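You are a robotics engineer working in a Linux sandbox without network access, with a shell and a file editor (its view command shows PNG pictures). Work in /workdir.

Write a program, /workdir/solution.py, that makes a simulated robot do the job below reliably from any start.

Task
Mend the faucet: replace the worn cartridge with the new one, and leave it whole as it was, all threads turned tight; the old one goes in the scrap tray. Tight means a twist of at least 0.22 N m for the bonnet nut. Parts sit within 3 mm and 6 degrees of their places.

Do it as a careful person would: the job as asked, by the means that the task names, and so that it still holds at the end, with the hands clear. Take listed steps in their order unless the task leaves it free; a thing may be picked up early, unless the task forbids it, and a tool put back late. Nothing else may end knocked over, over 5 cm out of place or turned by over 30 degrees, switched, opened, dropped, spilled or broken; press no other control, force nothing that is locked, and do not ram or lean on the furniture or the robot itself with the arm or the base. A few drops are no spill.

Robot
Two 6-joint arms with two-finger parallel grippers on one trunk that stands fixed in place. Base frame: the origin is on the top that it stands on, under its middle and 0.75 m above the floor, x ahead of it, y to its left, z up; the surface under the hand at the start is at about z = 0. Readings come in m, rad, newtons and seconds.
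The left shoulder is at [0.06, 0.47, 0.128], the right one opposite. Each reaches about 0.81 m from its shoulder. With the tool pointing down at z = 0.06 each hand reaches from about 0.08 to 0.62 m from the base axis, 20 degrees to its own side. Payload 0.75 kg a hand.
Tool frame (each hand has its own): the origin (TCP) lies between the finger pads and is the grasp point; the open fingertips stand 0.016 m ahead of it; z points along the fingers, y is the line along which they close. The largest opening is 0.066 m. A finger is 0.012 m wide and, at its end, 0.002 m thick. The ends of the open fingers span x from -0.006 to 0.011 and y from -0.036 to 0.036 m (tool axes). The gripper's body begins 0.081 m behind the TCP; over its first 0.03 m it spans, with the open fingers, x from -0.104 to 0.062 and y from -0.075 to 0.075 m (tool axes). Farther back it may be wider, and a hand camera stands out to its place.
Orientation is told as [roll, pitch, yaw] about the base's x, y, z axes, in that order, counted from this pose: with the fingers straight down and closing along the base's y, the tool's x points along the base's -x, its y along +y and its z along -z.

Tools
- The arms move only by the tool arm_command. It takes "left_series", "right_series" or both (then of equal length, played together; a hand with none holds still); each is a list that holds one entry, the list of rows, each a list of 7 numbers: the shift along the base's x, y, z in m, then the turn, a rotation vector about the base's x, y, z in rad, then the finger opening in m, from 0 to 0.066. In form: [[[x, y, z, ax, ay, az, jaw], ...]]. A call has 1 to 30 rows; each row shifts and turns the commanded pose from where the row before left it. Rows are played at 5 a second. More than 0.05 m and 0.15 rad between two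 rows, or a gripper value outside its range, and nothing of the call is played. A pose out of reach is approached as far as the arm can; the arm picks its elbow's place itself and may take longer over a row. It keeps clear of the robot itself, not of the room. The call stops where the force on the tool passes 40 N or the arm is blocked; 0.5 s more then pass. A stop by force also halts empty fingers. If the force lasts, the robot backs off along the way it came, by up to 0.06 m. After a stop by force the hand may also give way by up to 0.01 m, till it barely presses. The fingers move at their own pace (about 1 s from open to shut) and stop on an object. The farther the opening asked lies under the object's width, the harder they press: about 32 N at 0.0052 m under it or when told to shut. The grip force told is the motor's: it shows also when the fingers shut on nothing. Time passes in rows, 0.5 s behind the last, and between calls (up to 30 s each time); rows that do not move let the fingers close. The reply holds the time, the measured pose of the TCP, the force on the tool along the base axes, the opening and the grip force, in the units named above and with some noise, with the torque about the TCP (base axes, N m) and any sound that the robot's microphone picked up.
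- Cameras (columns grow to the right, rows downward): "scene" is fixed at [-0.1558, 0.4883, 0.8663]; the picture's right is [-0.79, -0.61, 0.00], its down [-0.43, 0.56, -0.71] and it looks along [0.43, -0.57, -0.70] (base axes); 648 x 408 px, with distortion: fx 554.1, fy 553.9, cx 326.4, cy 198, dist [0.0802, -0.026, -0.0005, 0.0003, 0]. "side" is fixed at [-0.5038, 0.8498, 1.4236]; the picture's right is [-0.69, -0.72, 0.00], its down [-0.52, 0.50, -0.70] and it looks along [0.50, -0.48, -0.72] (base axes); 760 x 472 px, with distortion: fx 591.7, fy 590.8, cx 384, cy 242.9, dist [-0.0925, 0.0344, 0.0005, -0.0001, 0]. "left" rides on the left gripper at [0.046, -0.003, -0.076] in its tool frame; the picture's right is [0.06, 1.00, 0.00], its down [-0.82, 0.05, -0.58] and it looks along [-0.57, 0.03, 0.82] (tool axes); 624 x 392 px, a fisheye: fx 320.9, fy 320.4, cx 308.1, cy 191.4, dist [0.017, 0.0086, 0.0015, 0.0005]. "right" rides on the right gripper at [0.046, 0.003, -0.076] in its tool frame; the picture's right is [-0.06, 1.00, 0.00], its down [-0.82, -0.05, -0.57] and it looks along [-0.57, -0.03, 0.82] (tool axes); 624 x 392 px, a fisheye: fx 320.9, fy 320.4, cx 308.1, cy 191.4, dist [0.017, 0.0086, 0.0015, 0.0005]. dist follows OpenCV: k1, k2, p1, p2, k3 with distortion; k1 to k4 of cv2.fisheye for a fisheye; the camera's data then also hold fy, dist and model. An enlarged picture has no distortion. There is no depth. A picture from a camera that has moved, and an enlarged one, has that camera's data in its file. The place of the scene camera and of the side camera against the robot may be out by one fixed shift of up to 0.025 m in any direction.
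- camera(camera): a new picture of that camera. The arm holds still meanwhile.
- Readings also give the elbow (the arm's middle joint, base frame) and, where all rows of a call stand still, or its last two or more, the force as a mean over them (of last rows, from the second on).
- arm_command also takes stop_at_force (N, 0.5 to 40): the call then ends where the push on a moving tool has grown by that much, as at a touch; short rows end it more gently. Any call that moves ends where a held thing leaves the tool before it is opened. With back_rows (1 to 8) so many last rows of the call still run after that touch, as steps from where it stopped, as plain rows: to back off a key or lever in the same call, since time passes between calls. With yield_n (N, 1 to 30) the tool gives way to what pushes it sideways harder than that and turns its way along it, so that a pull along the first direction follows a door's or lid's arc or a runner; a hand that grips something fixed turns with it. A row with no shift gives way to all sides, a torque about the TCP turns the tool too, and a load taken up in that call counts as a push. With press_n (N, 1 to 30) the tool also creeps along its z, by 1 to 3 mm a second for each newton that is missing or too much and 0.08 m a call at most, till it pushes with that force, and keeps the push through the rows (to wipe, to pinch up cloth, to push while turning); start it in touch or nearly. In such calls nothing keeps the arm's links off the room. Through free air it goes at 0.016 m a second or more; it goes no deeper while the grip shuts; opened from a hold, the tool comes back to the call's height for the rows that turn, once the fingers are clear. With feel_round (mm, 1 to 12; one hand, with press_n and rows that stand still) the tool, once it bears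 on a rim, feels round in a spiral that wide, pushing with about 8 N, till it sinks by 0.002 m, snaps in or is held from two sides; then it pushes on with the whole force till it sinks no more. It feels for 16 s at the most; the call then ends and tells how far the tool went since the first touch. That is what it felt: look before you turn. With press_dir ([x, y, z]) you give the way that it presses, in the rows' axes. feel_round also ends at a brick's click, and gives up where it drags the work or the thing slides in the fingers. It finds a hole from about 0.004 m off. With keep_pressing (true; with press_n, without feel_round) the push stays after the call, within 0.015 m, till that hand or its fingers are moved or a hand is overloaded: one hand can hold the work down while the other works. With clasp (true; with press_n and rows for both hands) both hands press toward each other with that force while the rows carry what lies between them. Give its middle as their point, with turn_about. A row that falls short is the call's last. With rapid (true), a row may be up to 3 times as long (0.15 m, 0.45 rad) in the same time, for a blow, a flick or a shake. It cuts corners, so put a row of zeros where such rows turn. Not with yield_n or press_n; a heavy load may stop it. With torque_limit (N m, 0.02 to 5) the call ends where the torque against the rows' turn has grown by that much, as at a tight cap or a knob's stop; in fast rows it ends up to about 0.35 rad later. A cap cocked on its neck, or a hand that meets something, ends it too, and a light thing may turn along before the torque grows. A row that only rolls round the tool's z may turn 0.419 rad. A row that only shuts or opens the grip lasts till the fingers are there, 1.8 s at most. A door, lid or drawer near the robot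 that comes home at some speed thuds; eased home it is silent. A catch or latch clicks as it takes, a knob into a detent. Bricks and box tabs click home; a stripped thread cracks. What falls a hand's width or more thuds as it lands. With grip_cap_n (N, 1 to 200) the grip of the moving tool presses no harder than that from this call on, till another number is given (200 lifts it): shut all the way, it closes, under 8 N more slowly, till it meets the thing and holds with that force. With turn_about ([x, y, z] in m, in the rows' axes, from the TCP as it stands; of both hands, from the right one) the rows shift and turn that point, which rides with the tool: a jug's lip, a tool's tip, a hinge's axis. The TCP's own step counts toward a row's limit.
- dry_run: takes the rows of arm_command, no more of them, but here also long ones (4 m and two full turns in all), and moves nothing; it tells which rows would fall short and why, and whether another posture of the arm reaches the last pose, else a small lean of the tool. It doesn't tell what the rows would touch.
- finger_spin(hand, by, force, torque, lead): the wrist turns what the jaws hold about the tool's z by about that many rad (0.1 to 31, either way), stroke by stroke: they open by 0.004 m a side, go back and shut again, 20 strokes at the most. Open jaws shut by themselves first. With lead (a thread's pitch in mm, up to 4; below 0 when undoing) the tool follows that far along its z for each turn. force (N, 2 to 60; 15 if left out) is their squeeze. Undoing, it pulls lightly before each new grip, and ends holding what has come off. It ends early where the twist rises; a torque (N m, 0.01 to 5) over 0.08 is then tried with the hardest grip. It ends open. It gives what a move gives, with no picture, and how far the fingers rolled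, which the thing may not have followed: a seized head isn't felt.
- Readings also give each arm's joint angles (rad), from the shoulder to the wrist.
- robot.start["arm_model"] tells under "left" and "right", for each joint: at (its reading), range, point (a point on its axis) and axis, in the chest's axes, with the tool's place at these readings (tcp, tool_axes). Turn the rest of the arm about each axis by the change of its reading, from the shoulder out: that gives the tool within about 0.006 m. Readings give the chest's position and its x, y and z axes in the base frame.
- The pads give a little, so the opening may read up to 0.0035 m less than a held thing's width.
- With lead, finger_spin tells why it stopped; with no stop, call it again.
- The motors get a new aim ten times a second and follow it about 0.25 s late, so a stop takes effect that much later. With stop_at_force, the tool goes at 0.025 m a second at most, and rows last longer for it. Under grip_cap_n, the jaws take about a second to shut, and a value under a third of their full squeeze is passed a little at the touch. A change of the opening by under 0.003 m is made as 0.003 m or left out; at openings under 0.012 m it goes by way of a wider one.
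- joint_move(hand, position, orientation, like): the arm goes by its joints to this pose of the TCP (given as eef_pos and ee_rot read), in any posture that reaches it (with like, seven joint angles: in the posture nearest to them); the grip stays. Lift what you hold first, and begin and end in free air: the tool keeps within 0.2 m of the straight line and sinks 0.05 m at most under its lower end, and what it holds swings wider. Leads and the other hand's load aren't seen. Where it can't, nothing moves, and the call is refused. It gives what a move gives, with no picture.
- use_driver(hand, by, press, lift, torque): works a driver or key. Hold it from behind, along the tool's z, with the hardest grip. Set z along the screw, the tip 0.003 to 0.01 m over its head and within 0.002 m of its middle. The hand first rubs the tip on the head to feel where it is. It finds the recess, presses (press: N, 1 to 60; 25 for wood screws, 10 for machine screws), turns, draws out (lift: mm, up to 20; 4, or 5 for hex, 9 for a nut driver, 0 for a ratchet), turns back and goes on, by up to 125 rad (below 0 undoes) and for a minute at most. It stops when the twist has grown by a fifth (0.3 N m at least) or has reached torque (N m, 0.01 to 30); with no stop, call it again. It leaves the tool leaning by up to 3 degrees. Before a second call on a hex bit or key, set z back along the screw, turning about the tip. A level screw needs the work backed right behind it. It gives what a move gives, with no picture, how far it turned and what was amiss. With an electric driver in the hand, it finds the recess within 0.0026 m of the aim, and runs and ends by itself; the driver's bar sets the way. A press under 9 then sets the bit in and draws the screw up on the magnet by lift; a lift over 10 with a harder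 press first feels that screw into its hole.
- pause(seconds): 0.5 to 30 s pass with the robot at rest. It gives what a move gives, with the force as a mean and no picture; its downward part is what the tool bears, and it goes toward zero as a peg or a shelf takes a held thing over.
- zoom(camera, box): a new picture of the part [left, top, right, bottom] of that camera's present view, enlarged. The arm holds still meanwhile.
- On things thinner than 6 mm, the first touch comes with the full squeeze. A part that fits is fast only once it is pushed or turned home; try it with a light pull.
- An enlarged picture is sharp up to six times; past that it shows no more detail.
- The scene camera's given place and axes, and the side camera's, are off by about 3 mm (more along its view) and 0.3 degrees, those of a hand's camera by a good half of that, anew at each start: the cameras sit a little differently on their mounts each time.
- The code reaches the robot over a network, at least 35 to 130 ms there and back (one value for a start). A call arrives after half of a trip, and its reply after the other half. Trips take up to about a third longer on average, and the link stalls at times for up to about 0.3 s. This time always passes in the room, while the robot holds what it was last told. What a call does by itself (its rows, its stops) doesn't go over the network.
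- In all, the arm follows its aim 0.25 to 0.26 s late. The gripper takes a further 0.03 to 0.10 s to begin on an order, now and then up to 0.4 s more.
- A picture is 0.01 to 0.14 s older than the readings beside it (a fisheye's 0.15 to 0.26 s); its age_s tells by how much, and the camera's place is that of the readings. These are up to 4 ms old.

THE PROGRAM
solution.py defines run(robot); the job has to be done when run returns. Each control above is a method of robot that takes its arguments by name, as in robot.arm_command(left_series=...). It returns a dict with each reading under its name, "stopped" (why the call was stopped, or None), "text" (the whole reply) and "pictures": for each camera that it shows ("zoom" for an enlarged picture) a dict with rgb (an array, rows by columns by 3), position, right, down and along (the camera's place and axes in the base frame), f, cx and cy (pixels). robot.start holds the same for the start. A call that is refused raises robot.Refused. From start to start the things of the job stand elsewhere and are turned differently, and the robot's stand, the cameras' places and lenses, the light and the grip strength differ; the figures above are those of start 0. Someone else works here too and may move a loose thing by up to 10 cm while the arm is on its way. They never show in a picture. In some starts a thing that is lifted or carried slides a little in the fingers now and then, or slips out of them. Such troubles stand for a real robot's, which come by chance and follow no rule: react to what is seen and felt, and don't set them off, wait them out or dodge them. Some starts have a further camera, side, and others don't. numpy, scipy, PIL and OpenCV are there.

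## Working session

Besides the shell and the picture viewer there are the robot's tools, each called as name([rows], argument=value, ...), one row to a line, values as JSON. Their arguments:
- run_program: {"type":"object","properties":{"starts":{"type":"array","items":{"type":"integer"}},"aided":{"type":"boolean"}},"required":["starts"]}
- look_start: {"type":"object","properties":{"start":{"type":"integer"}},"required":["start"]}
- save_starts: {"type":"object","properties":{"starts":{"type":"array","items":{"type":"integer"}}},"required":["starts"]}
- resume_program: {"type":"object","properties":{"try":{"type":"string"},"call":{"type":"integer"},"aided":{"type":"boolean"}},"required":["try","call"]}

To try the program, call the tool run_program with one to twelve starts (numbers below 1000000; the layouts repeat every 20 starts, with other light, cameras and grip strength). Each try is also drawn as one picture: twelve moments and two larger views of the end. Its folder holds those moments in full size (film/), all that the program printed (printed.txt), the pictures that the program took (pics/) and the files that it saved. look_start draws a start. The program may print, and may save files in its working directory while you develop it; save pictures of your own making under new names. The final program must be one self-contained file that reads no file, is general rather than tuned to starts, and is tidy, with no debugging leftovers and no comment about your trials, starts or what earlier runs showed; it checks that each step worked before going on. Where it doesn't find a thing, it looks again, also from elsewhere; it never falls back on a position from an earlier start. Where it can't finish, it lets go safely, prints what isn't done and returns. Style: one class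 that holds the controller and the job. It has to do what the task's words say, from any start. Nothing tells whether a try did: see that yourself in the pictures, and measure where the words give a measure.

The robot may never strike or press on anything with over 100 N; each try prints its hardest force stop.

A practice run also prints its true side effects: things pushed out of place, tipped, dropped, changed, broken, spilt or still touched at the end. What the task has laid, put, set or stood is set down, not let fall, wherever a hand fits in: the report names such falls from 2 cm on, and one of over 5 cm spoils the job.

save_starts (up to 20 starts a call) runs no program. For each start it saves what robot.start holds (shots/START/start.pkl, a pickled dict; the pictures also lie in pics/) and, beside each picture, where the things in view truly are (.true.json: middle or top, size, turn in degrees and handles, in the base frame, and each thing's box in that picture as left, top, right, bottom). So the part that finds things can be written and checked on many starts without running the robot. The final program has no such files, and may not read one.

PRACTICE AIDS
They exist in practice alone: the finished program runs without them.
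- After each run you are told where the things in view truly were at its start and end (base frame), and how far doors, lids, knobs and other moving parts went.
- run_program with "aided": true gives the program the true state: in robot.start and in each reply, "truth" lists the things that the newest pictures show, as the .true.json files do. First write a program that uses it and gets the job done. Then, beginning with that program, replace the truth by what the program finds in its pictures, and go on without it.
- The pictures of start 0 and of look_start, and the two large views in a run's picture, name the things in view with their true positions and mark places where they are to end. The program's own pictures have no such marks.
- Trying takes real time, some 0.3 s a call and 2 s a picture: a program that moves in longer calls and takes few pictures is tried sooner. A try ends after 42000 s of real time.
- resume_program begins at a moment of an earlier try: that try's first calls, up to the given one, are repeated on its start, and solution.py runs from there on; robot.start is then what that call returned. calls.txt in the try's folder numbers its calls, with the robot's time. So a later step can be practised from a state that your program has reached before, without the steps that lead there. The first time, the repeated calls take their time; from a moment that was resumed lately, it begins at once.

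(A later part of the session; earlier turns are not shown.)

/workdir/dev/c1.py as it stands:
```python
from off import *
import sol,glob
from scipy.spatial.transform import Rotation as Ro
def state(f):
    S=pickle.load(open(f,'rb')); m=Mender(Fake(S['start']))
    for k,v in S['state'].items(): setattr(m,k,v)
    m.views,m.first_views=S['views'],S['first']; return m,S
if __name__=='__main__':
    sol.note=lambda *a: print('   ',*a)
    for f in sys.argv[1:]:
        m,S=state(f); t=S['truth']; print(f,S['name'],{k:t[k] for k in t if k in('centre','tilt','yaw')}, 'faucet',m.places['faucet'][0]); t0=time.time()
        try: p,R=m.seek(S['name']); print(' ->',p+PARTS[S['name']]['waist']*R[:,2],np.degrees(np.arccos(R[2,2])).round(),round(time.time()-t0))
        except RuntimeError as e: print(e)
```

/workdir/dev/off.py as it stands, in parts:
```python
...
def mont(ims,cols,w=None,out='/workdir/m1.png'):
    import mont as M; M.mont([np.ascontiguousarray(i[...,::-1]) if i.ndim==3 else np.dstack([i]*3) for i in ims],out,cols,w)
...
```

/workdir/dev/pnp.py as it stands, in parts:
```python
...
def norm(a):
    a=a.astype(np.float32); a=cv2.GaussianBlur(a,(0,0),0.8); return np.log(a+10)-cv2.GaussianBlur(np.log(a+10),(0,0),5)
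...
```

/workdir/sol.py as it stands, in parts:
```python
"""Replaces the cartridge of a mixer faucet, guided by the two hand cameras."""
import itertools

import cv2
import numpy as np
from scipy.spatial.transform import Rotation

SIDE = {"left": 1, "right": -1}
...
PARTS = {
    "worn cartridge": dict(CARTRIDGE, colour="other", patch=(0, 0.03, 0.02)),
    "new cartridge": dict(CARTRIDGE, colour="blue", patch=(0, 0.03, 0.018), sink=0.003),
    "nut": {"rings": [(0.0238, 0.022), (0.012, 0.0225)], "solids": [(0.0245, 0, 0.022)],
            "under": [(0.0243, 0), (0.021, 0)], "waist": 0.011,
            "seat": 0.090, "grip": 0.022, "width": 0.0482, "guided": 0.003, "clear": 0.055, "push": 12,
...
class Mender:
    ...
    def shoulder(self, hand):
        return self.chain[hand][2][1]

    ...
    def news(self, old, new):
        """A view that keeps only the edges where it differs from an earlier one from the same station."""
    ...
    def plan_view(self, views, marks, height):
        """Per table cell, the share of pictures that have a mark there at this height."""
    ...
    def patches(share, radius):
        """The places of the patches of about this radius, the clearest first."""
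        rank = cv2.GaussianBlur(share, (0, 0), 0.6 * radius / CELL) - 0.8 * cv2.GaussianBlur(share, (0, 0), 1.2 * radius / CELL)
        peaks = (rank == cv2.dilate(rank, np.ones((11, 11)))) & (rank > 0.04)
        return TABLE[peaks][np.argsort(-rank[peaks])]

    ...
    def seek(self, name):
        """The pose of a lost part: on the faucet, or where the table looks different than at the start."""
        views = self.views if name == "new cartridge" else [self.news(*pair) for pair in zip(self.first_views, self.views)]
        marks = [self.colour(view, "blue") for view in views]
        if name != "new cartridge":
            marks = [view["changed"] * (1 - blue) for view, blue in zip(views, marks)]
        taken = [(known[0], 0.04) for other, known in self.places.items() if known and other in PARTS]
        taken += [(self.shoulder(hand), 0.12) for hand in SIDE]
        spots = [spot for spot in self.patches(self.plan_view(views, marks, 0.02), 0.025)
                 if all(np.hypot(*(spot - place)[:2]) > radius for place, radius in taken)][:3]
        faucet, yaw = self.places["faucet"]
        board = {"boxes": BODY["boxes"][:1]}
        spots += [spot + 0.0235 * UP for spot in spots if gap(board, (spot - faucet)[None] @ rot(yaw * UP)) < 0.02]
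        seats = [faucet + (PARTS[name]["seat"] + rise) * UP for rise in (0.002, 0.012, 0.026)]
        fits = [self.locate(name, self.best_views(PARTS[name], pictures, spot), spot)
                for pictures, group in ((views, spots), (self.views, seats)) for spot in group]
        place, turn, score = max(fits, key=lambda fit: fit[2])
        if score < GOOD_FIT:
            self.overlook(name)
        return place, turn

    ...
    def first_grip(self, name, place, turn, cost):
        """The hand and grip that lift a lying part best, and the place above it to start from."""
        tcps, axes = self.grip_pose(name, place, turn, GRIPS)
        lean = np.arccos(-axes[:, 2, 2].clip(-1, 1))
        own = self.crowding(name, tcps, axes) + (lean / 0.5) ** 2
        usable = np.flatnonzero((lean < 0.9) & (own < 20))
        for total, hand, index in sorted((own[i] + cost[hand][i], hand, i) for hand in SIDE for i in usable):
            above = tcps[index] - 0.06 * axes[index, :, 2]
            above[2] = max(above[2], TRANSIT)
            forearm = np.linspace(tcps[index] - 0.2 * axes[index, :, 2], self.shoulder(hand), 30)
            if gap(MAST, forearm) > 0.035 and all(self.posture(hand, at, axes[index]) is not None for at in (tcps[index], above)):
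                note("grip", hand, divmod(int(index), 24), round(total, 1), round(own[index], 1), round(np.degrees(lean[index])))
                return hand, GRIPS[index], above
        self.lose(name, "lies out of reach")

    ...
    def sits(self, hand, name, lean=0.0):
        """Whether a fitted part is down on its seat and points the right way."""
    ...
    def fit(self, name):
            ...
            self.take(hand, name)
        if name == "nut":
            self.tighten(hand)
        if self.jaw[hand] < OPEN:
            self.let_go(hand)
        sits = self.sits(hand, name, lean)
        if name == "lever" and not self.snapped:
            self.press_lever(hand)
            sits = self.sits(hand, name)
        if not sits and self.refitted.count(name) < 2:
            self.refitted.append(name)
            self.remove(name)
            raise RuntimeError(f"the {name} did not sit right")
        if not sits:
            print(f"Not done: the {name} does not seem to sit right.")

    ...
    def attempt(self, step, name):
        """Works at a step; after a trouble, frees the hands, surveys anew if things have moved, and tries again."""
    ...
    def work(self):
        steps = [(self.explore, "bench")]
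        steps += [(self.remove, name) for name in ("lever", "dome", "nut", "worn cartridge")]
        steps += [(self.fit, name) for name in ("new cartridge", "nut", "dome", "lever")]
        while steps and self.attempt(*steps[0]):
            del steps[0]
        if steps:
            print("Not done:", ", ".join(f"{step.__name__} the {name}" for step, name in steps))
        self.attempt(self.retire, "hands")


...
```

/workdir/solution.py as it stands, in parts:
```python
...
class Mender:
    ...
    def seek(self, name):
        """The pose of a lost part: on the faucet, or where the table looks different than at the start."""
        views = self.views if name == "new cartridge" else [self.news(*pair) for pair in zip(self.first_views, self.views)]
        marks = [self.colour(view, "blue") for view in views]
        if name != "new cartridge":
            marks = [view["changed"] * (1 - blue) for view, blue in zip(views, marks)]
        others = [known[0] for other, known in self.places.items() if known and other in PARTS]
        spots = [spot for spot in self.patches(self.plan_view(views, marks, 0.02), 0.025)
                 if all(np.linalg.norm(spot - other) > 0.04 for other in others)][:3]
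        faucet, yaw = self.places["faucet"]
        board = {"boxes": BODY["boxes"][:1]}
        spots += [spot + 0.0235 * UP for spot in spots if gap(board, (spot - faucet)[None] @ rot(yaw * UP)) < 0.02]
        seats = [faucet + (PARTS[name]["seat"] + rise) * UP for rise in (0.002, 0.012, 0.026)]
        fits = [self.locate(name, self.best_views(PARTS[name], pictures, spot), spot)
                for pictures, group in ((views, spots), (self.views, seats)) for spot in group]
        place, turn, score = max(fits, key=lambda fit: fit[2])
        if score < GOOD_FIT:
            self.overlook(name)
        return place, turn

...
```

```bash
cd /workdir && python3 - <<'E'
s=open('sol.py').read()
def rep(a,b,n=1):
    global s
    assert s.count(a)==n,(s.count(a),a)
    s=s.replace(a,b)
rep('''        taken = [(known[0], 0.04) for other, known in self.places.items() if known and other in PARTS]
        taken += [(self.shoulder(hand), 0.12) for hand in SIDE]
        spots = [spot for spot in self.patches(self.plan_view(views, marks, 0.02), 0.025)
                 if all(np.hypot(*(spot - place)[:2]) > radius for place, radius in taken)][:3]
''','''        others = [known[0] for other, known in self.places.items() if known and other in PARTS]
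        on_table = cv2.dilate(self.room["tall"], np.ones((25, 25))) > 0.02
        spots = [spot for spot in self.patches(self.plan_view(views, marks, 0.02) * on_table, 0.025)
                 if all(np.linalg.norm(spot - other) > 0.04 for other in others)][:3]
''')
open('sol.py','w').write(s)
E
cd dev && cat > c8.py <<'E'
from c1 import *
ims=[]
for f in('029_start74_1','024_start3_0','024_start9_2','024_start16_1'):
    m,S=state(f'cache/{f}.pkl'); V=[m.news(*p) for p in zip(m.first_views,m.views)]
    pv=m.plan_view(V,[v['changed'] for v in V],.02); on=cv2.dilate(m.room['tall'],np.ones((25,25)))>.02
    ims.append((np.dstack([pv,m.room['tall']>0,on*.6])*255).clip(0,255).astype(np.uint8)[::-1,::-1])
mont(ims,2,450)
E
python3 c8.py
```

```text
(no output)
```

View /workdir/m1.png

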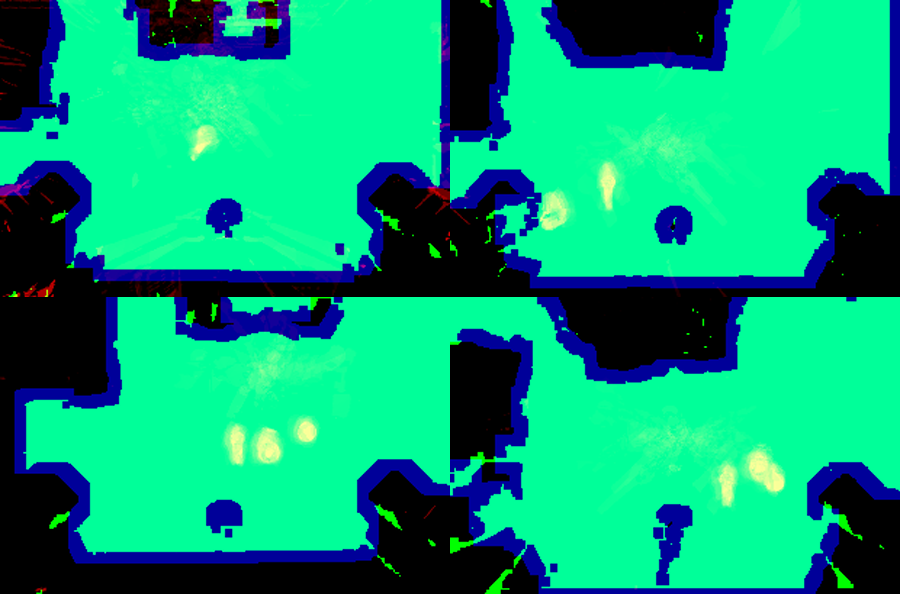

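```bash
cd /workdir && python3 - <<'E'
s=open('sol.py').read()
def rep(a,b,n=1):
    global s
    assert s.count(a)==n,(s.count(a),a)
    s=s.replace(a,b)
rep('''            sits = self.sits(hand, name)
''','''            sits = self.sits(hand, name) and self.snapped
''')
rep('''        self.attempt(self.retire, "hands")
''','''        if not self.attempt(self.retire, "hands"):
            print("Not done: take the hands clear")
''')
rep('''        for total, hand, index in sorted(''','''        for _, hand, index in sorted(''')
rep('''round(total, 1)''','''round(_, 1)''')
rep('''"""Replaces the cartridge of a mixer faucet, guided by the two hand cameras."""
''','''"""Replaces the cartridge of a mixer faucet, guided by the two hand cameras.

A survey of the table calibrates both arms and finds the things by matching their edges. Lever, dome, nut and
worn cartridge come off in turn, and the new cartridge, nut, dome and lever go on. A part that slips or is moved
is sought again, and righted by passing it from hand to hand.
"""
''')
open('sol.py','w').write(s)
E
cat > final.sh <<'E'
grep -vE '^\s*note\(' sol.py > solution.py
E
bash final.sh; python3 -c "import solution"; python3 -m pyflakes solution.py 2>&1 | head; grep -nE "note|_tb|dbg|open\(|truth" solution.py; awk 'length>125{print FILENAME": "FNR": "length}' solution.py; wc -l solution.py; python3 - <<'E'
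import ast,re
src=open('/workdir/solution.py').read(); t=ast.parse(src)
names=[n.name for n in ast.walk(t) if isinstance(n,ast.FunctionDef)]+[x.id for n in t.body if isinstance(n,ast.Assign) for tt in n.targets for x in ast.walk(tt) if isinstance(x,ast.Name)]
print([n for n in names if len(re.findall(r'\b'+n+r'\b',src))<2])
for f in ast.walk(t):
    if isinstance(f,ast.FunctionDef):
        st={x.id for x in ast.walk(f) if isinstance(x,ast.Name) and isinstance(x.ctx,ast.Store)}|{a.arg for a in f.args.args}; ld={x.id for x in ast.walk(f) if isinstance(x,ast.Name) and isinstance(x.ctx,ast.Load)}
        if st-ld-{'_','self'}: print(f.name,st-ld-{'_','self'})
E
sed -n '/def sits/,$p' solution.py
```

```text
python3.13: No module named pyflakes
solution.py: 80: 126
solution.py: 101: 127
solution.py: 149: 128
solution.py: 426: 127
solution.py: 551: 136
solution.py: 574: 128
solution.py: 636: 130
solution.py: 641: 126
solution.py: 721: 127
solution.py: 754: 128
solution.py: 757: 126
solution.py: 776: 127
solution.py: 1052: 130
solution.py: 1107: 130
solution.py: 1166: 133
1319 solution.py
['run', '__init__']
press_lever {'yaw'}
    def sits(self, hand, name, lean=0.0):
        """Whether a fitted part is down on its seat and points the right way."""
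        view = self.find(hand, "faucet", self.hand_axes(hand, "faucet", lean))
        place, yaw = self.places["faucet"]
        seat, free = place + PARTS[name]["seat"] * UP, [0.001, 0.001, 0.004, 0, 0, 0.1 * (name == "lever")]
        found, axes, score = max((self.refine(PARTS[name], [view], seat + rise * UP, rot(yaw * UP), free)
                                  for rise in (0, 0.007)), key=lambda fit: fit[2])
        high = found[2] - seat[2] > 0.003 + PARTS[name].get("sink", 0.001)
        self.slack[name] = (found[2] - seat[2]) * high
        return score > GOOD_FIT and not high and abs(wrap(heading(axes) - yaw)) < np.radians(4)

    def fit(self, name):
        """Puts a part on the faucet and checks that it sits."""
        hand, lean = self.prepare(name)
        if name not in self.fitted:
            if not self.places[name]:
                self.recover(name)
                hand, lean = self.prepare(name)
            elif hand not in self.held and not self.handy(hand, name, lean):
                self.lose(name, "stands where the hand cannot take it")
            if hand not in self.held:
                self.held[hand] = self.take(hand, name, lean)
                here, axes = self.pose(hand)
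                self.move(hand, here + 0.03 * UP, axes, speed=0.01)
            self.put_on(hand)
        elif name == "nut":
            self.take(hand, name)
        if name == "nut":
            self.tighten(hand)
        if self.jaw[hand] < OPEN:
            self.let_go(hand)
        sits = self.sits(hand, name, lean)
        if name == "lever" and not self.snapped:
            self.press_lever(hand)
            sits = self.sits(hand, name) and self.snapped
        if not sits and self.refitted.count(name) < 2:
            self.refitted.append(name)
            self.remove(name)
            raise RuntimeError(f"the {name} did not sit right")
        if not sits:
            print(f"Not done: the {name} does not seem to sit right.")

    def back_off(self):
        """Frees both hands from what they touch and raises them."""
        for hand in SIDE:
            if hand not in self.held and self.jaw[hand] < OPEN:
                self.let_go(hand)
            here, axes = self.pose(hand)
            for _ in range(12):
                if self.pose(hand)[0][2] > TRANSIT - 0.015:
                    break
                self.steer(hand, np.r_[here[:2], TRANSIT], axes, 0.02)
        for hand in sorted(SIDE, key=lambda hand: hand in self.held):
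            here, axes = self.pose(hand)
            if here[2] > MEETING[2] - 0.03 and axes[2, 2] > -0.85:
                self.move(hand, here - 0.08 * axes[:, 2], axes, speed=0.01)
                self.swing(hand, np.array([0.26, 0.3 * SIDE[hand], 0.28]), facing(0))

    def explore(self, _):
        """Takes the first survey, and learns the arms and the bench from it."""
        self.height_error = dict.fromkeys(SIDE, 0.0)
        views = self.survey()
        if self.study(views) < 60:
            self.overlook("table's pattern")
        self.gauge(views)
        self.take_stock(views)
        self.first_views, self.stale = views, False

    def retire(self, _):
        """Lays down what the hands still hold and takes them clear."""
        self.back_off()
        for hand in list(self.held):
            self.lay_down(hand)
        for hand in SIDE:
            self.stand_aside(hand)

    def attempt(self, step, name):
        """Works at a step; after a trouble, frees the hands, surveys anew if things have moved, and tries again."""
        for count in range(7):
            try:
                if count:
                    self.back_off()
                if count in (2, 5) and name in PARTS and not self.held:
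                    self.forget(name)
                if self.stale and step in (self.remove, self.fit):
                    self.take_stock(self.survey())
                    self.stale = False
                step(name)
                return True
            except Exception as trouble:
                print(f"Trouble: {trouble}.")
        return False

    def work(self):
        steps = [(self.explore, "bench")]
        steps += [(self.remove, name) for name in ("lever", "dome", "nut", "worn cartridge")]
        steps += [(self.fit, name) for name in ("new cartridge", "nut", "dome", "lever")]
        while steps and self.attempt(*steps[0]):
            del steps[0]
        if steps:
            print("Not done:", ", ".join(f"{step.__name__} the {name}" for step, name in steps))
        if not self.attempt(self.retire, "hands"):
            print("Not done: take the hands clear")


def run(robot):
    Mender(robot).work()
```

```bash
cd /workdir && cat final.sh && wc -l sol.py solution.py && sed -n 1,420p solution.py
```

```text
grep -vE '^\s*note\(' sol.py > solution.py
  1335 sol.py
  1319 solution.py
  2654 total
"""Replaces the cartridge of a mixer faucet, guided by the two hand cameras.

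A survey of the table calibrates both arms and finds the things by matching their edges. Lever, dome, nut and
worn cartridge come off in turn, and the new cartridge, nut, dome and lever go on. A part that slips or is moved
is sought again, and righted by passing it from hand to hand.
"""
import itertools

import cv2
import numpy as np
from scipy.spatial.transform import Rotation

SIDE = {"left": 1, "right": -1}
OTHER = {"left": "right", "right": "left"}
DOWN = np.diag([-1.0, 1.0, -1.0])
UP = np.array([0.0, 0.0, 1.0])
JOINTS = [0, 1, 3, 4, 5, 6]
OPEN = 0.066

# Survey stations: x, distance to the hand's own side, z, turn inward and lean in degrees.
STATIONS = [(0.15, 0.32, 0.28, 0, -15), (0.22, 0.24, 0.24, 10, 25), (0.31, 0.32, 0.25, 55, 0),
            (0.24, 0.22, 0.29, 95, 0), (0.04, 0.25, 0.24, 105, 0), (0.14, 0.2, 0.26, 175, 0),
            (0.32, 0.12, 0.23, 120, 0), (0.31, 0.09, 0.23, 45, 0), (0.19, 0.08, 0.25, 5, 0),
            (0.24, 0.07, 0.23, -40, 0), (0.27, 0.13, 0.27, -90, 0)]


def rot(vector):
    return cv2.Rodrigues(np.asarray(vector, float))[0]


def rotvec(matrix):
    return Rotation.from_matrix(matrix).as_rotvec()


def facing(yaw, lean=0.0):
    """Tool axes with the fingers down and the camera looking along yaw."""
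    return rot([0, 0, yaw]) @ rot([0, -lean, 0]) @ DOWN


def unit(vectors):
    return vectors / (np.linalg.norm(vectors, axis=-1, keepdims=True) + 1e-12)


def lattice(reach, step, dimensions=2):
    """Shifts on a square grid about zero."""
    line = np.arange(-round(reach / step), round(reach / step) + 1) * step
    return np.pad(list(itertools.product(line, repeat=dimensions)), ((0, 0), (0, 3 - dimensions)))


def box_lines(back, front, side, height):
    """The upper edges of a box, and the lower ones with the way that their faces look."""
    corners = [(back, -side), (front, -side), (front, side), (back, side)]
    pairs = list(zip(corners, corners[1:] + corners, [(0, -1, 0), (1, 0, 0), (0, 1, 0), (-1, 0, 0)]))
    return [((*a, height), (*b, height)) for a, b, _ in pairs] + [((*a, 0), (*b, 0), way) for a, b, way in pairs]


def heading(axes):
    return np.arctan2(-axes[0, 1], axes[1, 1])


def wrap(angle):
    return (angle + np.pi) % (2 * np.pi) - np.pi


def stacked(*levels):
    """One shape made of several, each raised by a height."""
    whole = dict(levels[0][0], rings=[], solids=[], screens=[], lines=[], boxes=[], under=[])
    for shape, z in levels:
        whole["rings"] += [(radius, height + z, *middle) for radius, height, *middle in shape.get("rings", [])]
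        for kind in ("solids", "screens"):
            whole[kind] += [(radius, low + z, high + z) for radius, low, high in shape.get(kind, [])]
        for kind in ("lines", "boxes"):
            whole[kind] += [(a + z * UP, b + z * UP, *way) for a, b, *way in shape.get(kind, [])]
    return whole


def hull(part, margin=0.0):
    """Points that span a part."""
    circle = np.array([rot(angle * UP)[:, 0] for angle in np.arange(0, 6.3, 0.4)])
    points = [(radius + margin) * circle + z * UP for radius, *ends in part["solids"] + part.get("screens", []) for z in ends]
    return np.concatenate(points + [1.7 * margin * circle + end for line in part.get("lines", []) for end in line[:2]])


def gap(shape, points):
    """How far points, given in a shape's own axes, stay clear of it."""
    radial, z = np.hypot(points[..., 0], points[..., 1]), points[..., 2]
    gaps = np.ones(z.shape)
    for radius, low, high in shape.get("solids", []) + shape.get("screens", []):
        gaps = np.minimum(gaps, np.max([radial - radius, low - z, z - high], 0))
    for low, high in shape.get("boxes", []):
        gaps = np.minimum(gaps, np.maximum(low - points, points - high).max(-1))
    return gaps.min(-1)


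def gripper(part):
    """The hand as boxes and as points, with all the room that its fingers sweep in closing on a part."""
    inner = part["solids"][0][0]
    boxes = [((-0.035, -0.075, -0.12), (0.035, 0.075, -0.075)), ((-0.104, -0.04, -0.18), (0.062, 0.04, -0.08))]
    for back in np.arange(0, 0.08, 0.01):
        half, outer = 0.007 + 0.22 * back, min(0.04 + 0.7 * back, 0.075)
        boxes += [((-half, low, 0.006 - back), (half, high, 0.016 - back)) for low, high in ((inner, outer), (-outer, -inner))]
    points = [itertools.product(*(np.linspace(a, b, int((b - a) / (0.01 - 0.2 * high[2])) + 2) for a, b in zip(low, high)))
              for low, high in boxes]
    return {"boxes": boxes}, np.array(list(itertools.chain(*points)))


def penalty(clearance):
    return (np.maximum(0.007 - clearance, 0) / 0.003) ** 2


PLATE = [(0.029, 0.064), (0.029, -0.05), (0.02, -0.07), (0, -0.078), (-0.02, -0.07), (-0.029, -0.05),
         (-0.029, 0.064), (-0.017, 0.076), (0.017, 0.076)]
BODY = {"lines": box_lines(-0.100, 0.0448, 0.0897, 0.0235)
        + [((*a, 0.03), (*b, 0.03)) for a, b in zip(PLATE, PLATE[1:] + PLATE)],
        "rings": [(0.027, 0.088), (0.0207, 0.0985), (0.0184, 0.0985)],
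        "screens": [(0.028, 0.03, 0.088), (0.021, 0.088, 0.098)],
        "boxes": [((-0.1, -0.09, 0), (0.045, 0.09, 0.0235)), ((-0.029, -0.078, 0), (0.029, 0.076, 0.03)),
                  ((-0.105, -0.014, 0.045), (0, 0.014, 0.095))],
        "colour": "wood", "patch": (-0.045, 0.024, 0.07), "turns": 72}
TRAY = {"lines": box_lines(-0.05, 0.05, 0.06, 0.025),
        "boxes": [((x - 0.003, -0.06, 0), (x + 0.003, 0.06, 0.025)) for x in (-0.05, 0.05)]
        + [((-0.05, y - 0.003, 0), (0.05, y + 0.003, 0.025)) for y in (-0.06, 0.06)],
        "colour": "red", "patch": (0, 0.015, 0.052), "turns": 36}
MAST = {"solids": [(0.048, 0, 0.09), (0.04, 0.09, 1)]}
CARTRIDGE = {"rings": [(0.0172, 0.043), (0.0115, 0.043), (0.0113, 0.0575), (0.004, 0.0575), (0.0037, 0.0755)],
             "solids": [(0.0175, 0, 0.043), (0.0115, 0.043, 0.0575), (0.004, 0.0575, 0.0755)],
             "under": [(0.0176, z) for z in (0, 0.0036, 0.007, 0.0107, 0.014)], "waist": 0.026,
             "seat": 0.066, "grip": 0.063, "width": 0.0225, "guided": 0.027, "clear": 0.04, "push": 30}
PARTS = {
    "worn cartridge": dict(CARTRIDGE, colour="other", patch=(0, 0.03, 0.02)),
    "new cartridge": dict(CARTRIDGE, colour="blue", patch=(0, 0.03, 0.018), sink=0.003),
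    "nut": {"rings": [(0.0238, 0.022), (0.012, 0.0225)], "solids": [(0.0245, 0, 0.022)],
            "under": [(0.0243, 0), (0.021, 0)], "waist": 0.011,
            "seat": 0.090, "grip": 0.022, "width": 0.0482, "guided": 0.003, "clear": 0.055, "push": 12,
            "colour": "brass", "patch": (0, 0.02, 0.025)},
    "dome": {"rings": [(0.026, 0.0298), (0.0123, 0.033)], "solids": [(0.028, 0, 0.028)],
             "under": [(0.028, 0), (0.026, 0)], "waist": 0.014,
             "seat": 0.088, "grip": 0.024, "width": 0.055, "guided": 0.003, "clear": 0.06, "push": 14,
             "colour": "other", "patch": (0, 0.025, 0.028)},
    "lever": {"rings": [(0.0171, 0.026), (0.0027, 0.0275, 0, 0.005), (0.0027, 0.0275, 0, -0.005)],
              "lines": [((-0.022, 0.0096 * y, root), (-0.07, 0.0065 * y, tip), (0, 0.3 * y, z))
                        for y in (1, -1) for root, tip, z in ((0.0235, 0.0335, 1), (0.016, 0.029, -1))],
              "boxes": [((-0.04, -0.01, 0.016), (0, 0.01, 0.028)), ((-0.074, -0.008, 0.021), (-0.04, 0.008, 0.034))],
              "solids": [(0.02, 0, 0.018)], "screens": [(0.0171, 0.018, 0.026)], "turns": 72,
              "under": [(0.02, 0), (0.0056, 0)], "waist": 0.008,
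              "seat": 0.126, "grip": 0.019, "width": 0.0393, "guided": 0.01, "clear": 0.024, "push": 13,
              "colour": "other", "patch": (-0.01, 0.025, 0.024)}}
# Ways to hold a part across its waist, as tool axes in the part's own axes: 12 tilts by 24 yaws, from above first.
GRIPS = np.array([facing(yaw, tilt) for tilt in np.radians(np.arange(0, 360, 30)) for yaw in np.radians(np.arange(0, 360, 15))])
WAIST_AHEAD = 0.011
MEETING = np.array([0.28, 0.0, 0.29])
TRANSIT = 0.2
THREAD, PITCH = 0.006, 0.002
GOOD_FIT, FAINT_FIT = 0.23, 0.17
TRAY_FLOOR = 0.004
CELL = 0.004
TABLE = np.dstack(np.meshgrid(np.arange(-0.2, 0.62, CELL), np.arange(-0.62, 0.62, CELL), [0.0], indexing="ij"))


class Mender:
    def __init__(self, robot):
        self.robot = robot
        self.now = robot.start
        self.chain = {}
        for hand in SIDE:
            model = robot.start["arm_model"][hand]
            chest = np.array(robot.start["chest position"])
            self.chain[hand] = (np.array(model["at"])[JOINTS], unit(np.array(model["axis"])[JOINTS]),
                                np.array(model["point"])[JOINTS] + chest, np.array(model["tcp"]) + chest,
                                Rotation.from_matrix(np.array(model["tool_axes"]).T).as_matrix())
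        # Per hand: six joint offsets, then the shift and turn of the camera on its mount.
        self.error = {hand: np.zeros(12) for hand in SIDE}
        self.height_error = {hand: 0.0 for hand in SIDE}
        self.aim = {hand: self.reading(hand) for hand in SIDE}
        self.jaw = {hand: OPEN for hand in SIDE}
        self.clear, self.table_tone = {}, {}
        self.fitted = ["worn cartridge", "nut", "dome", "lever"]
        self.places = {name: (None, 0.0) for name in ("faucet", "scrap tray", "new cartridge")}
        self.held = {}
        self.slack = dict.fromkeys(PARTS, 0.0)
        self.first_views, self.views, self.room = [], [], {}
        self.stale = self.elsewhere = self.snapped = False
        self.refitted = []

    # ---- kinematics ----

    def forward(self, hand, angles):
        """TCP, tool axes and Jacobian at these joint angles."""
        at, axes, points, tcp, tool = self.chain[hand]
        turn, shift, moved_axes, moved_points = np.eye(3), np.zeros(3), [], []
        for axis, point, change in zip(axes, points, angles - at):
            moved_axes.append(turn @ axis)
            moved_points.append(turn @ point + shift)
            step = rot(axis * change)
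            shift = shift + turn @ (point - step @ point)
            turn = turn @ step
        place = turn @ tcp + shift
        return place, turn @ tool, np.vstack([np.cross(moved_axes, place - moved_points).T, np.transpose(moved_axes)])

    def inverse(self, hand, place, axes, seed=None):
        angles = np.array(self.now[hand + "_joint angles"])[JOINTS] if seed is None else np.array(seed)
        for _ in range(40):
            here, turn, jacobian = self.forward(hand, angles)
            miss = np.r_[place - here, rotvec(axes @ turn.T)]
            if np.abs(miss).max() < 1e-6:
                break
            step = np.linalg.solve(jacobian.T @ jacobian + 1e-5 * np.eye(6), jacobian.T @ miss)
            angles += step * min(1.0, 0.4 / np.abs(step).max())
        return angles

    def posture(self, hand, place, axes):
        """Joint angles for a pose that lies well within the arm's range, else None."""
        seed = [-SIDE[hand] * self.bearing(hand, place)[0], 0.3, 1.4, 0.0, 1.4, SIDE[hand] * self.wrist(hand, place, axes)]
        angles = wrap(self.inverse(hand, place, axes, seed))
        low, high = np.array(self.robot.start["arm_model"][hand]["range"])[JOINTS].T
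        within = (angles > low + [0.1, 0.1, 0.45, 0.1, 0.1, 0.15]).all() and (angles < high - 0.15).all()
        return angles if within and np.linalg.norm(self.forward(hand, angles)[0] - place) < 0.001 else None

    def reading(self, hand):
        axes = Rotation.from_euler("xyz", self.now[hand + "_ee_rot"]).as_matrix() @ DOWN
        return np.array(self.now[hand + "_eef_pos"]), axes

    def corrected(self, hand, angles):
        place, axes, _ = self.forward(hand, angles + self.error[hand][:6])
        return place - self.height_error[hand] * UP, axes

    def pose(self, hand):
        """Where the tool truly is."""
        return self.corrected(hand, self.inverse(hand, *self.reading(hand)))

    def as_read(self, hand, place, axes):
        """What the readings will tell when the tool truly has this pose."""
        angles = self.inverse(hand, place + self.height_error[hand] * UP, axes)
        return self.forward(hand, angles - self.error[hand][:6])[:2]

    # ---- motion ----

    def play(self, hand, shift=(0, 0, 0), turn=(0, 0, 0), rows=1, rest=0, **options):
        """Shifts and turns the commanded pose in equal rows."""
        shift, turn = np.asarray(shift, float), np.asarray(turn, float)
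        series = [[*map(float, np.r_[shift, turn] / rows), self.jaw[hand]]] * rows + [[0.0] * 6 + [self.jaw[hand]]] * rest
        self.aim[hand] = self.aim[hand][0] + shift, rot(turn) @ self.aim[hand][1]
        for first in range(0, len(series), 30):
            self.now = self.robot.arm_command(**{hand + "_series": [series[first:first + 30]]}, **options)
            self.snapped |= "snap" in self.now["text"]
            if self.now["stopped"]:
                self.aim[hand] = self.reading(hand)
                break
        if hand in self.held:
            name = self.held[hand][0]
            if "left the tool" in (self.now["stopped"] or "") or self.now[hand + "_opening"] < PARTS[name]["width"] - 0.008:
                del self.held[hand]
                self.lose(name, "slipped out of the fingers")
        return self.now["stopped"]

    def move(self, hand, place, axes, speed=0.03, rest=0):
        """Changes the command by what lies between the tool and its goal."""
        here, now_axes = self.reading(hand)
        goal, goal_axes = self.as_read(hand, np.asarray(place, float), axes)
        shift, turn = goal - here, rotvec(goal_axes @ now_axes.T)
        rows = int(max(np.linalg.norm(shift) / speed, np.linalg.norm(turn) / 0.14)) + 1
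        if self.play(hand, shift, turn, rows, rest):
            raise RuntimeError(f"the {hand} hand was stopped on its way")

    def swing(self, hand, place, axes):
        """Goes by the joints to a pose in free air, however far the wrist has to turn."""
        angles = self.posture(hand, place, axes)
        if angles is None:
            raise RuntimeError(f"the {hand} arm has no posture for this")
        self.now = self.robot.joint_move(hand=hand, position=place.tolist(), like=np.insert(angles, 2, 0).tolist(),
                                         orientation=Rotation.from_matrix(axes @ DOWN).as_euler("xyz").tolist())
        self.aim[hand] = place, axes
        self.move(hand, place, axes, rest=2)

    def stand_aside(self, hand):
        self.travel(hand, np.array([0.24, 0.48 * SIDE[hand], 0.28]), facing(0))

    def wrist(self, hand, place=None, axes=None):
        """How far the hand is turned counterclockwise from the line of its arm."""
        place, axes = self.pose(hand) if place is None else (place, axes)
        return wrap(heading(axes) - self.bearing(hand, place)[0])

    def shoulder(self, hand):
        return self.chain[hand][2][1]

    def bearing(self, hand, place):
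        offset = place - self.shoulder(hand)
        return np.arctan2(offset[1], offset[0]), np.hypot(*offset[:2])

    def reach(self, hand, height, lean=0.0):
        """How far from its shoulder the tool gets at this height, with the elbow still bent."""
        rise = height + 0.2 * np.cos(lean) - self.shoulder(hand)[2]
        return np.sqrt(0.592 ** 2 - rise ** 2) + 0.2 * np.sin(lean)

    def least_lean(self, hand, place):
        distance = self.bearing(hand, place)[1]
        return next((lean for lean in np.radians(np.arange(0, 50, 3)) if self.reach(hand, 0.19, lean) > distance), 0.9)

    def force(self, hand, way=UP):
        return self.now[hand + "_ft_force"] @ way

    def steer(self, hand, goal, axes, step, way=UP):
        """One step up or down a line toward a goal, with most of the side error taken out."""
        here, turn = self.pose(hand)
        ahead = (goal - here) @ way
        self.move(hand, here + 0.65 * (goal - here - ahead * way) + np.clip(ahead, -step, step) * way,
                  rot(0.6 * rotvec(axes @ turn.T)) @ turn, speed=0.004)

    def descend(self, hand, goal, axes, way=UP):
        """Goes straight down a line to a goal by the readings; False if the tool comes to bear on something."""
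        forces = []
        for _ in range(70):
            left = (self.pose(hand)[0] - goal) @ way
            if left < 0.001:
                return True
            self.steer(hand, goal, axes, 0.003 if left < 0.015 else 0.006, way)
            forces.append(self.force(hand, way))
            if forces[-1] > max(11, np.median(forces) + 6):
                break
        return False

    def approach(self, hand, goal, axes, way=UP):
        """Takes the open fingers to a grip, anew from a little back if they end beside it; whether they got there."""
        for _ in range(3):
            if (self.pose(hand)[0] - goal) @ way < 0.004:
                self.steer(hand, goal + 0.008 * way, axes, 0.008, way)
                self.steer(hand, goal + 0.008 * way, axes, 0.004, way)
            self.descend(hand, goal, axes, way)
            miss = self.pose(hand)[0] - goal
            if miss @ way < 0.004 and abs(miss @ axes[:, 0]) < 0.0018:
                break
        return miss @ way < 0.004 and abs(miss @ axes[:, 0]) < 0.005

    def travel(self, hand, goal, axes):
        """Up to the transit height, across, and down to the goal."""
        here, turn = self.pose(hand)
        far, swing = np.linalg.norm((goal - here)[:2]) > 0.02, self.wrist(hand, goal, axes) - self.wrist(hand)
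        if (far or abs(swing) > 0.3) and here[2] < TRANSIT - 0.015:
            self.move(hand, [*here[:2], TRANSIT + 0.005], turn)
        if abs(swing) > 1.8:
            self.roll(hand, swing - np.sign(swing))
        if (far or abs(swing) > 0.3) and goal[2] < TRANSIT - 0.02:
            self.move(hand, [*goal[:2], TRANSIT], axes)
        self.move(hand, goal, axes, rest=1)

    def grip(self, hand, opening):
        self.jaw[hand] = opening
        self.play(hand)
        return self.now[hand + "_opening"]

    def roll(self, hand, angle, rise=0.0, pace=0.14, **options):
        """Turns the last joint alone; a positive angle is counterclockwise from above."""
        return self.play(hand, rise * UP, -angle * self.aim[hand][1][:, 2], int(abs(angle) / pace) + 1, **options)

    # ---- cameras ----

    def look(self, hand):
        picture = self.robot.camera(camera=hand)["pictures"][hand]
        place, axes = self.reading(hand)
        camera_axes = Rotation.from_matrix(np.array([picture[k] for k in ("right", "down", "along")]).T).as_matrix()
        view = {"hand": hand, "rgb": picture["rgb"], "angles": self.inverse(hand, place, axes),
                "mount": (axes.T @ (picture["position"] - place), axes.T @ camera_axes),
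                "focus": np.array([picture["f"], picture["fy"]]), "centre": np.array([picture["cx"], picture["cy"]]),
                "dist": np.array(picture["dist"], float),
                "clear": self.clear.get(hand)}
        if hand in self.held:
            self.check_hold(view)
        return view

    def camera_pose(self, view):
        error = self.error[view["hand"]]
        place, axes = self.corrected(view["hand"], view["angles"])
        return place + axes @ (view["mount"][0] + error[6:9]), axes @ rot(error[9:]) @ view["mount"][1]

    @staticmethod
    def pixels(view, points):
        """Fisheye projection of points given in the camera's own axes."""
        radius = np.hypot(points[..., :1], points[..., 1:2]) + 1e-9
        angle = np.arctan2(radius, points[..., 2:])
        square, k = angle * angle, view["dist"]
        angle = angle * (1 + square * (k[0] + square * (k[1] + square * (k[2] + square * k[3]))))
        return points[..., :2] * (angle / radius) * view["focus"] + view["centre"]

    def project(self, view, points):
        place, axes = self.camera_pose(view)
        return self.pixels(view, (points - place) @ axes)

    @staticmethod
    def rays(view, pixels):
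        flat = (pixels - view["centre"]) / view["focus"]
        angles = np.linspace(0, 1.5, 600)
        bent = angles * np.polyval(np.r_[view["dist"][::-1], 1], angles ** 2)
        angle = np.interp(np.linalg.norm(flat, axis=-1), bent, angles)[..., None]
        return np.concatenate([unit(flat) * np.sin(angle), np.cos(angle)], -1)

    def calibrate(self, views):
        """Fits the joint offsets and camera mounts so that the rays of matched features meet."""
        sift = cv2.SIFT_create(1200, contrastThreshold=0.015, enable_precise_upscale=True)
        features, matches = [], []
        for view in views:
            keys, marks = sift.detectAndCompute(cv2.cvtColor(view["rgb"], cv2.COLOR_RGB2GRAY), None)
            spots = np.array([key.pt for key in keys])
            features.append((spots, np.sqrt(marks / marks.sum(1, keepdims=True)), self.rays(view, spots)))
        for (i, a), (j, b) in itertools.combinations(enumerate(features), 2):
            distance = 2 - 2 * a[1] @ b[1].T
            best, second = np.partition(distance, 1, axis=1)[:, :2].T
            partner = distance.argmin(1)
            good = (best < 0.55 * second) & (np.linalg.norm(a[0] - b[0][partner], axis=1) > 6)
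            matches.append((np.full(good.sum(), i), np.full(good.sum(), j), a[2][good], b[2][partner[good]]))
        first, second, rays_a, rays_b = map(np.concatenate, zip(*matches))

        def misses(error):
            self.error = dict(zip(SIDE, error.reshape(2, 12)))
            places, axes = map(np.array, zip(*map(self.camera_pose, views)))
            a, b = np.einsum("nij,nj->ni", axes[first], rays_a), np.einsum("nij,nj->ni", axes[second], rays_b)
            base = places[second] - places[first]
            scale = np.sqrt((np.cross(a, base) ** 2).sum(1) + (np.cross(b, base) ** 2).sum(1))
            return views[0]["focus"][0] * (np.cross(a, b) * base).sum(1) / scale

        prior = np.tile(np.r_[0.03, 0.01, 0.01, 0.06, 0.03, 0.06, [0.002] * 3, [0.003] * 3], 2) ** -2
```

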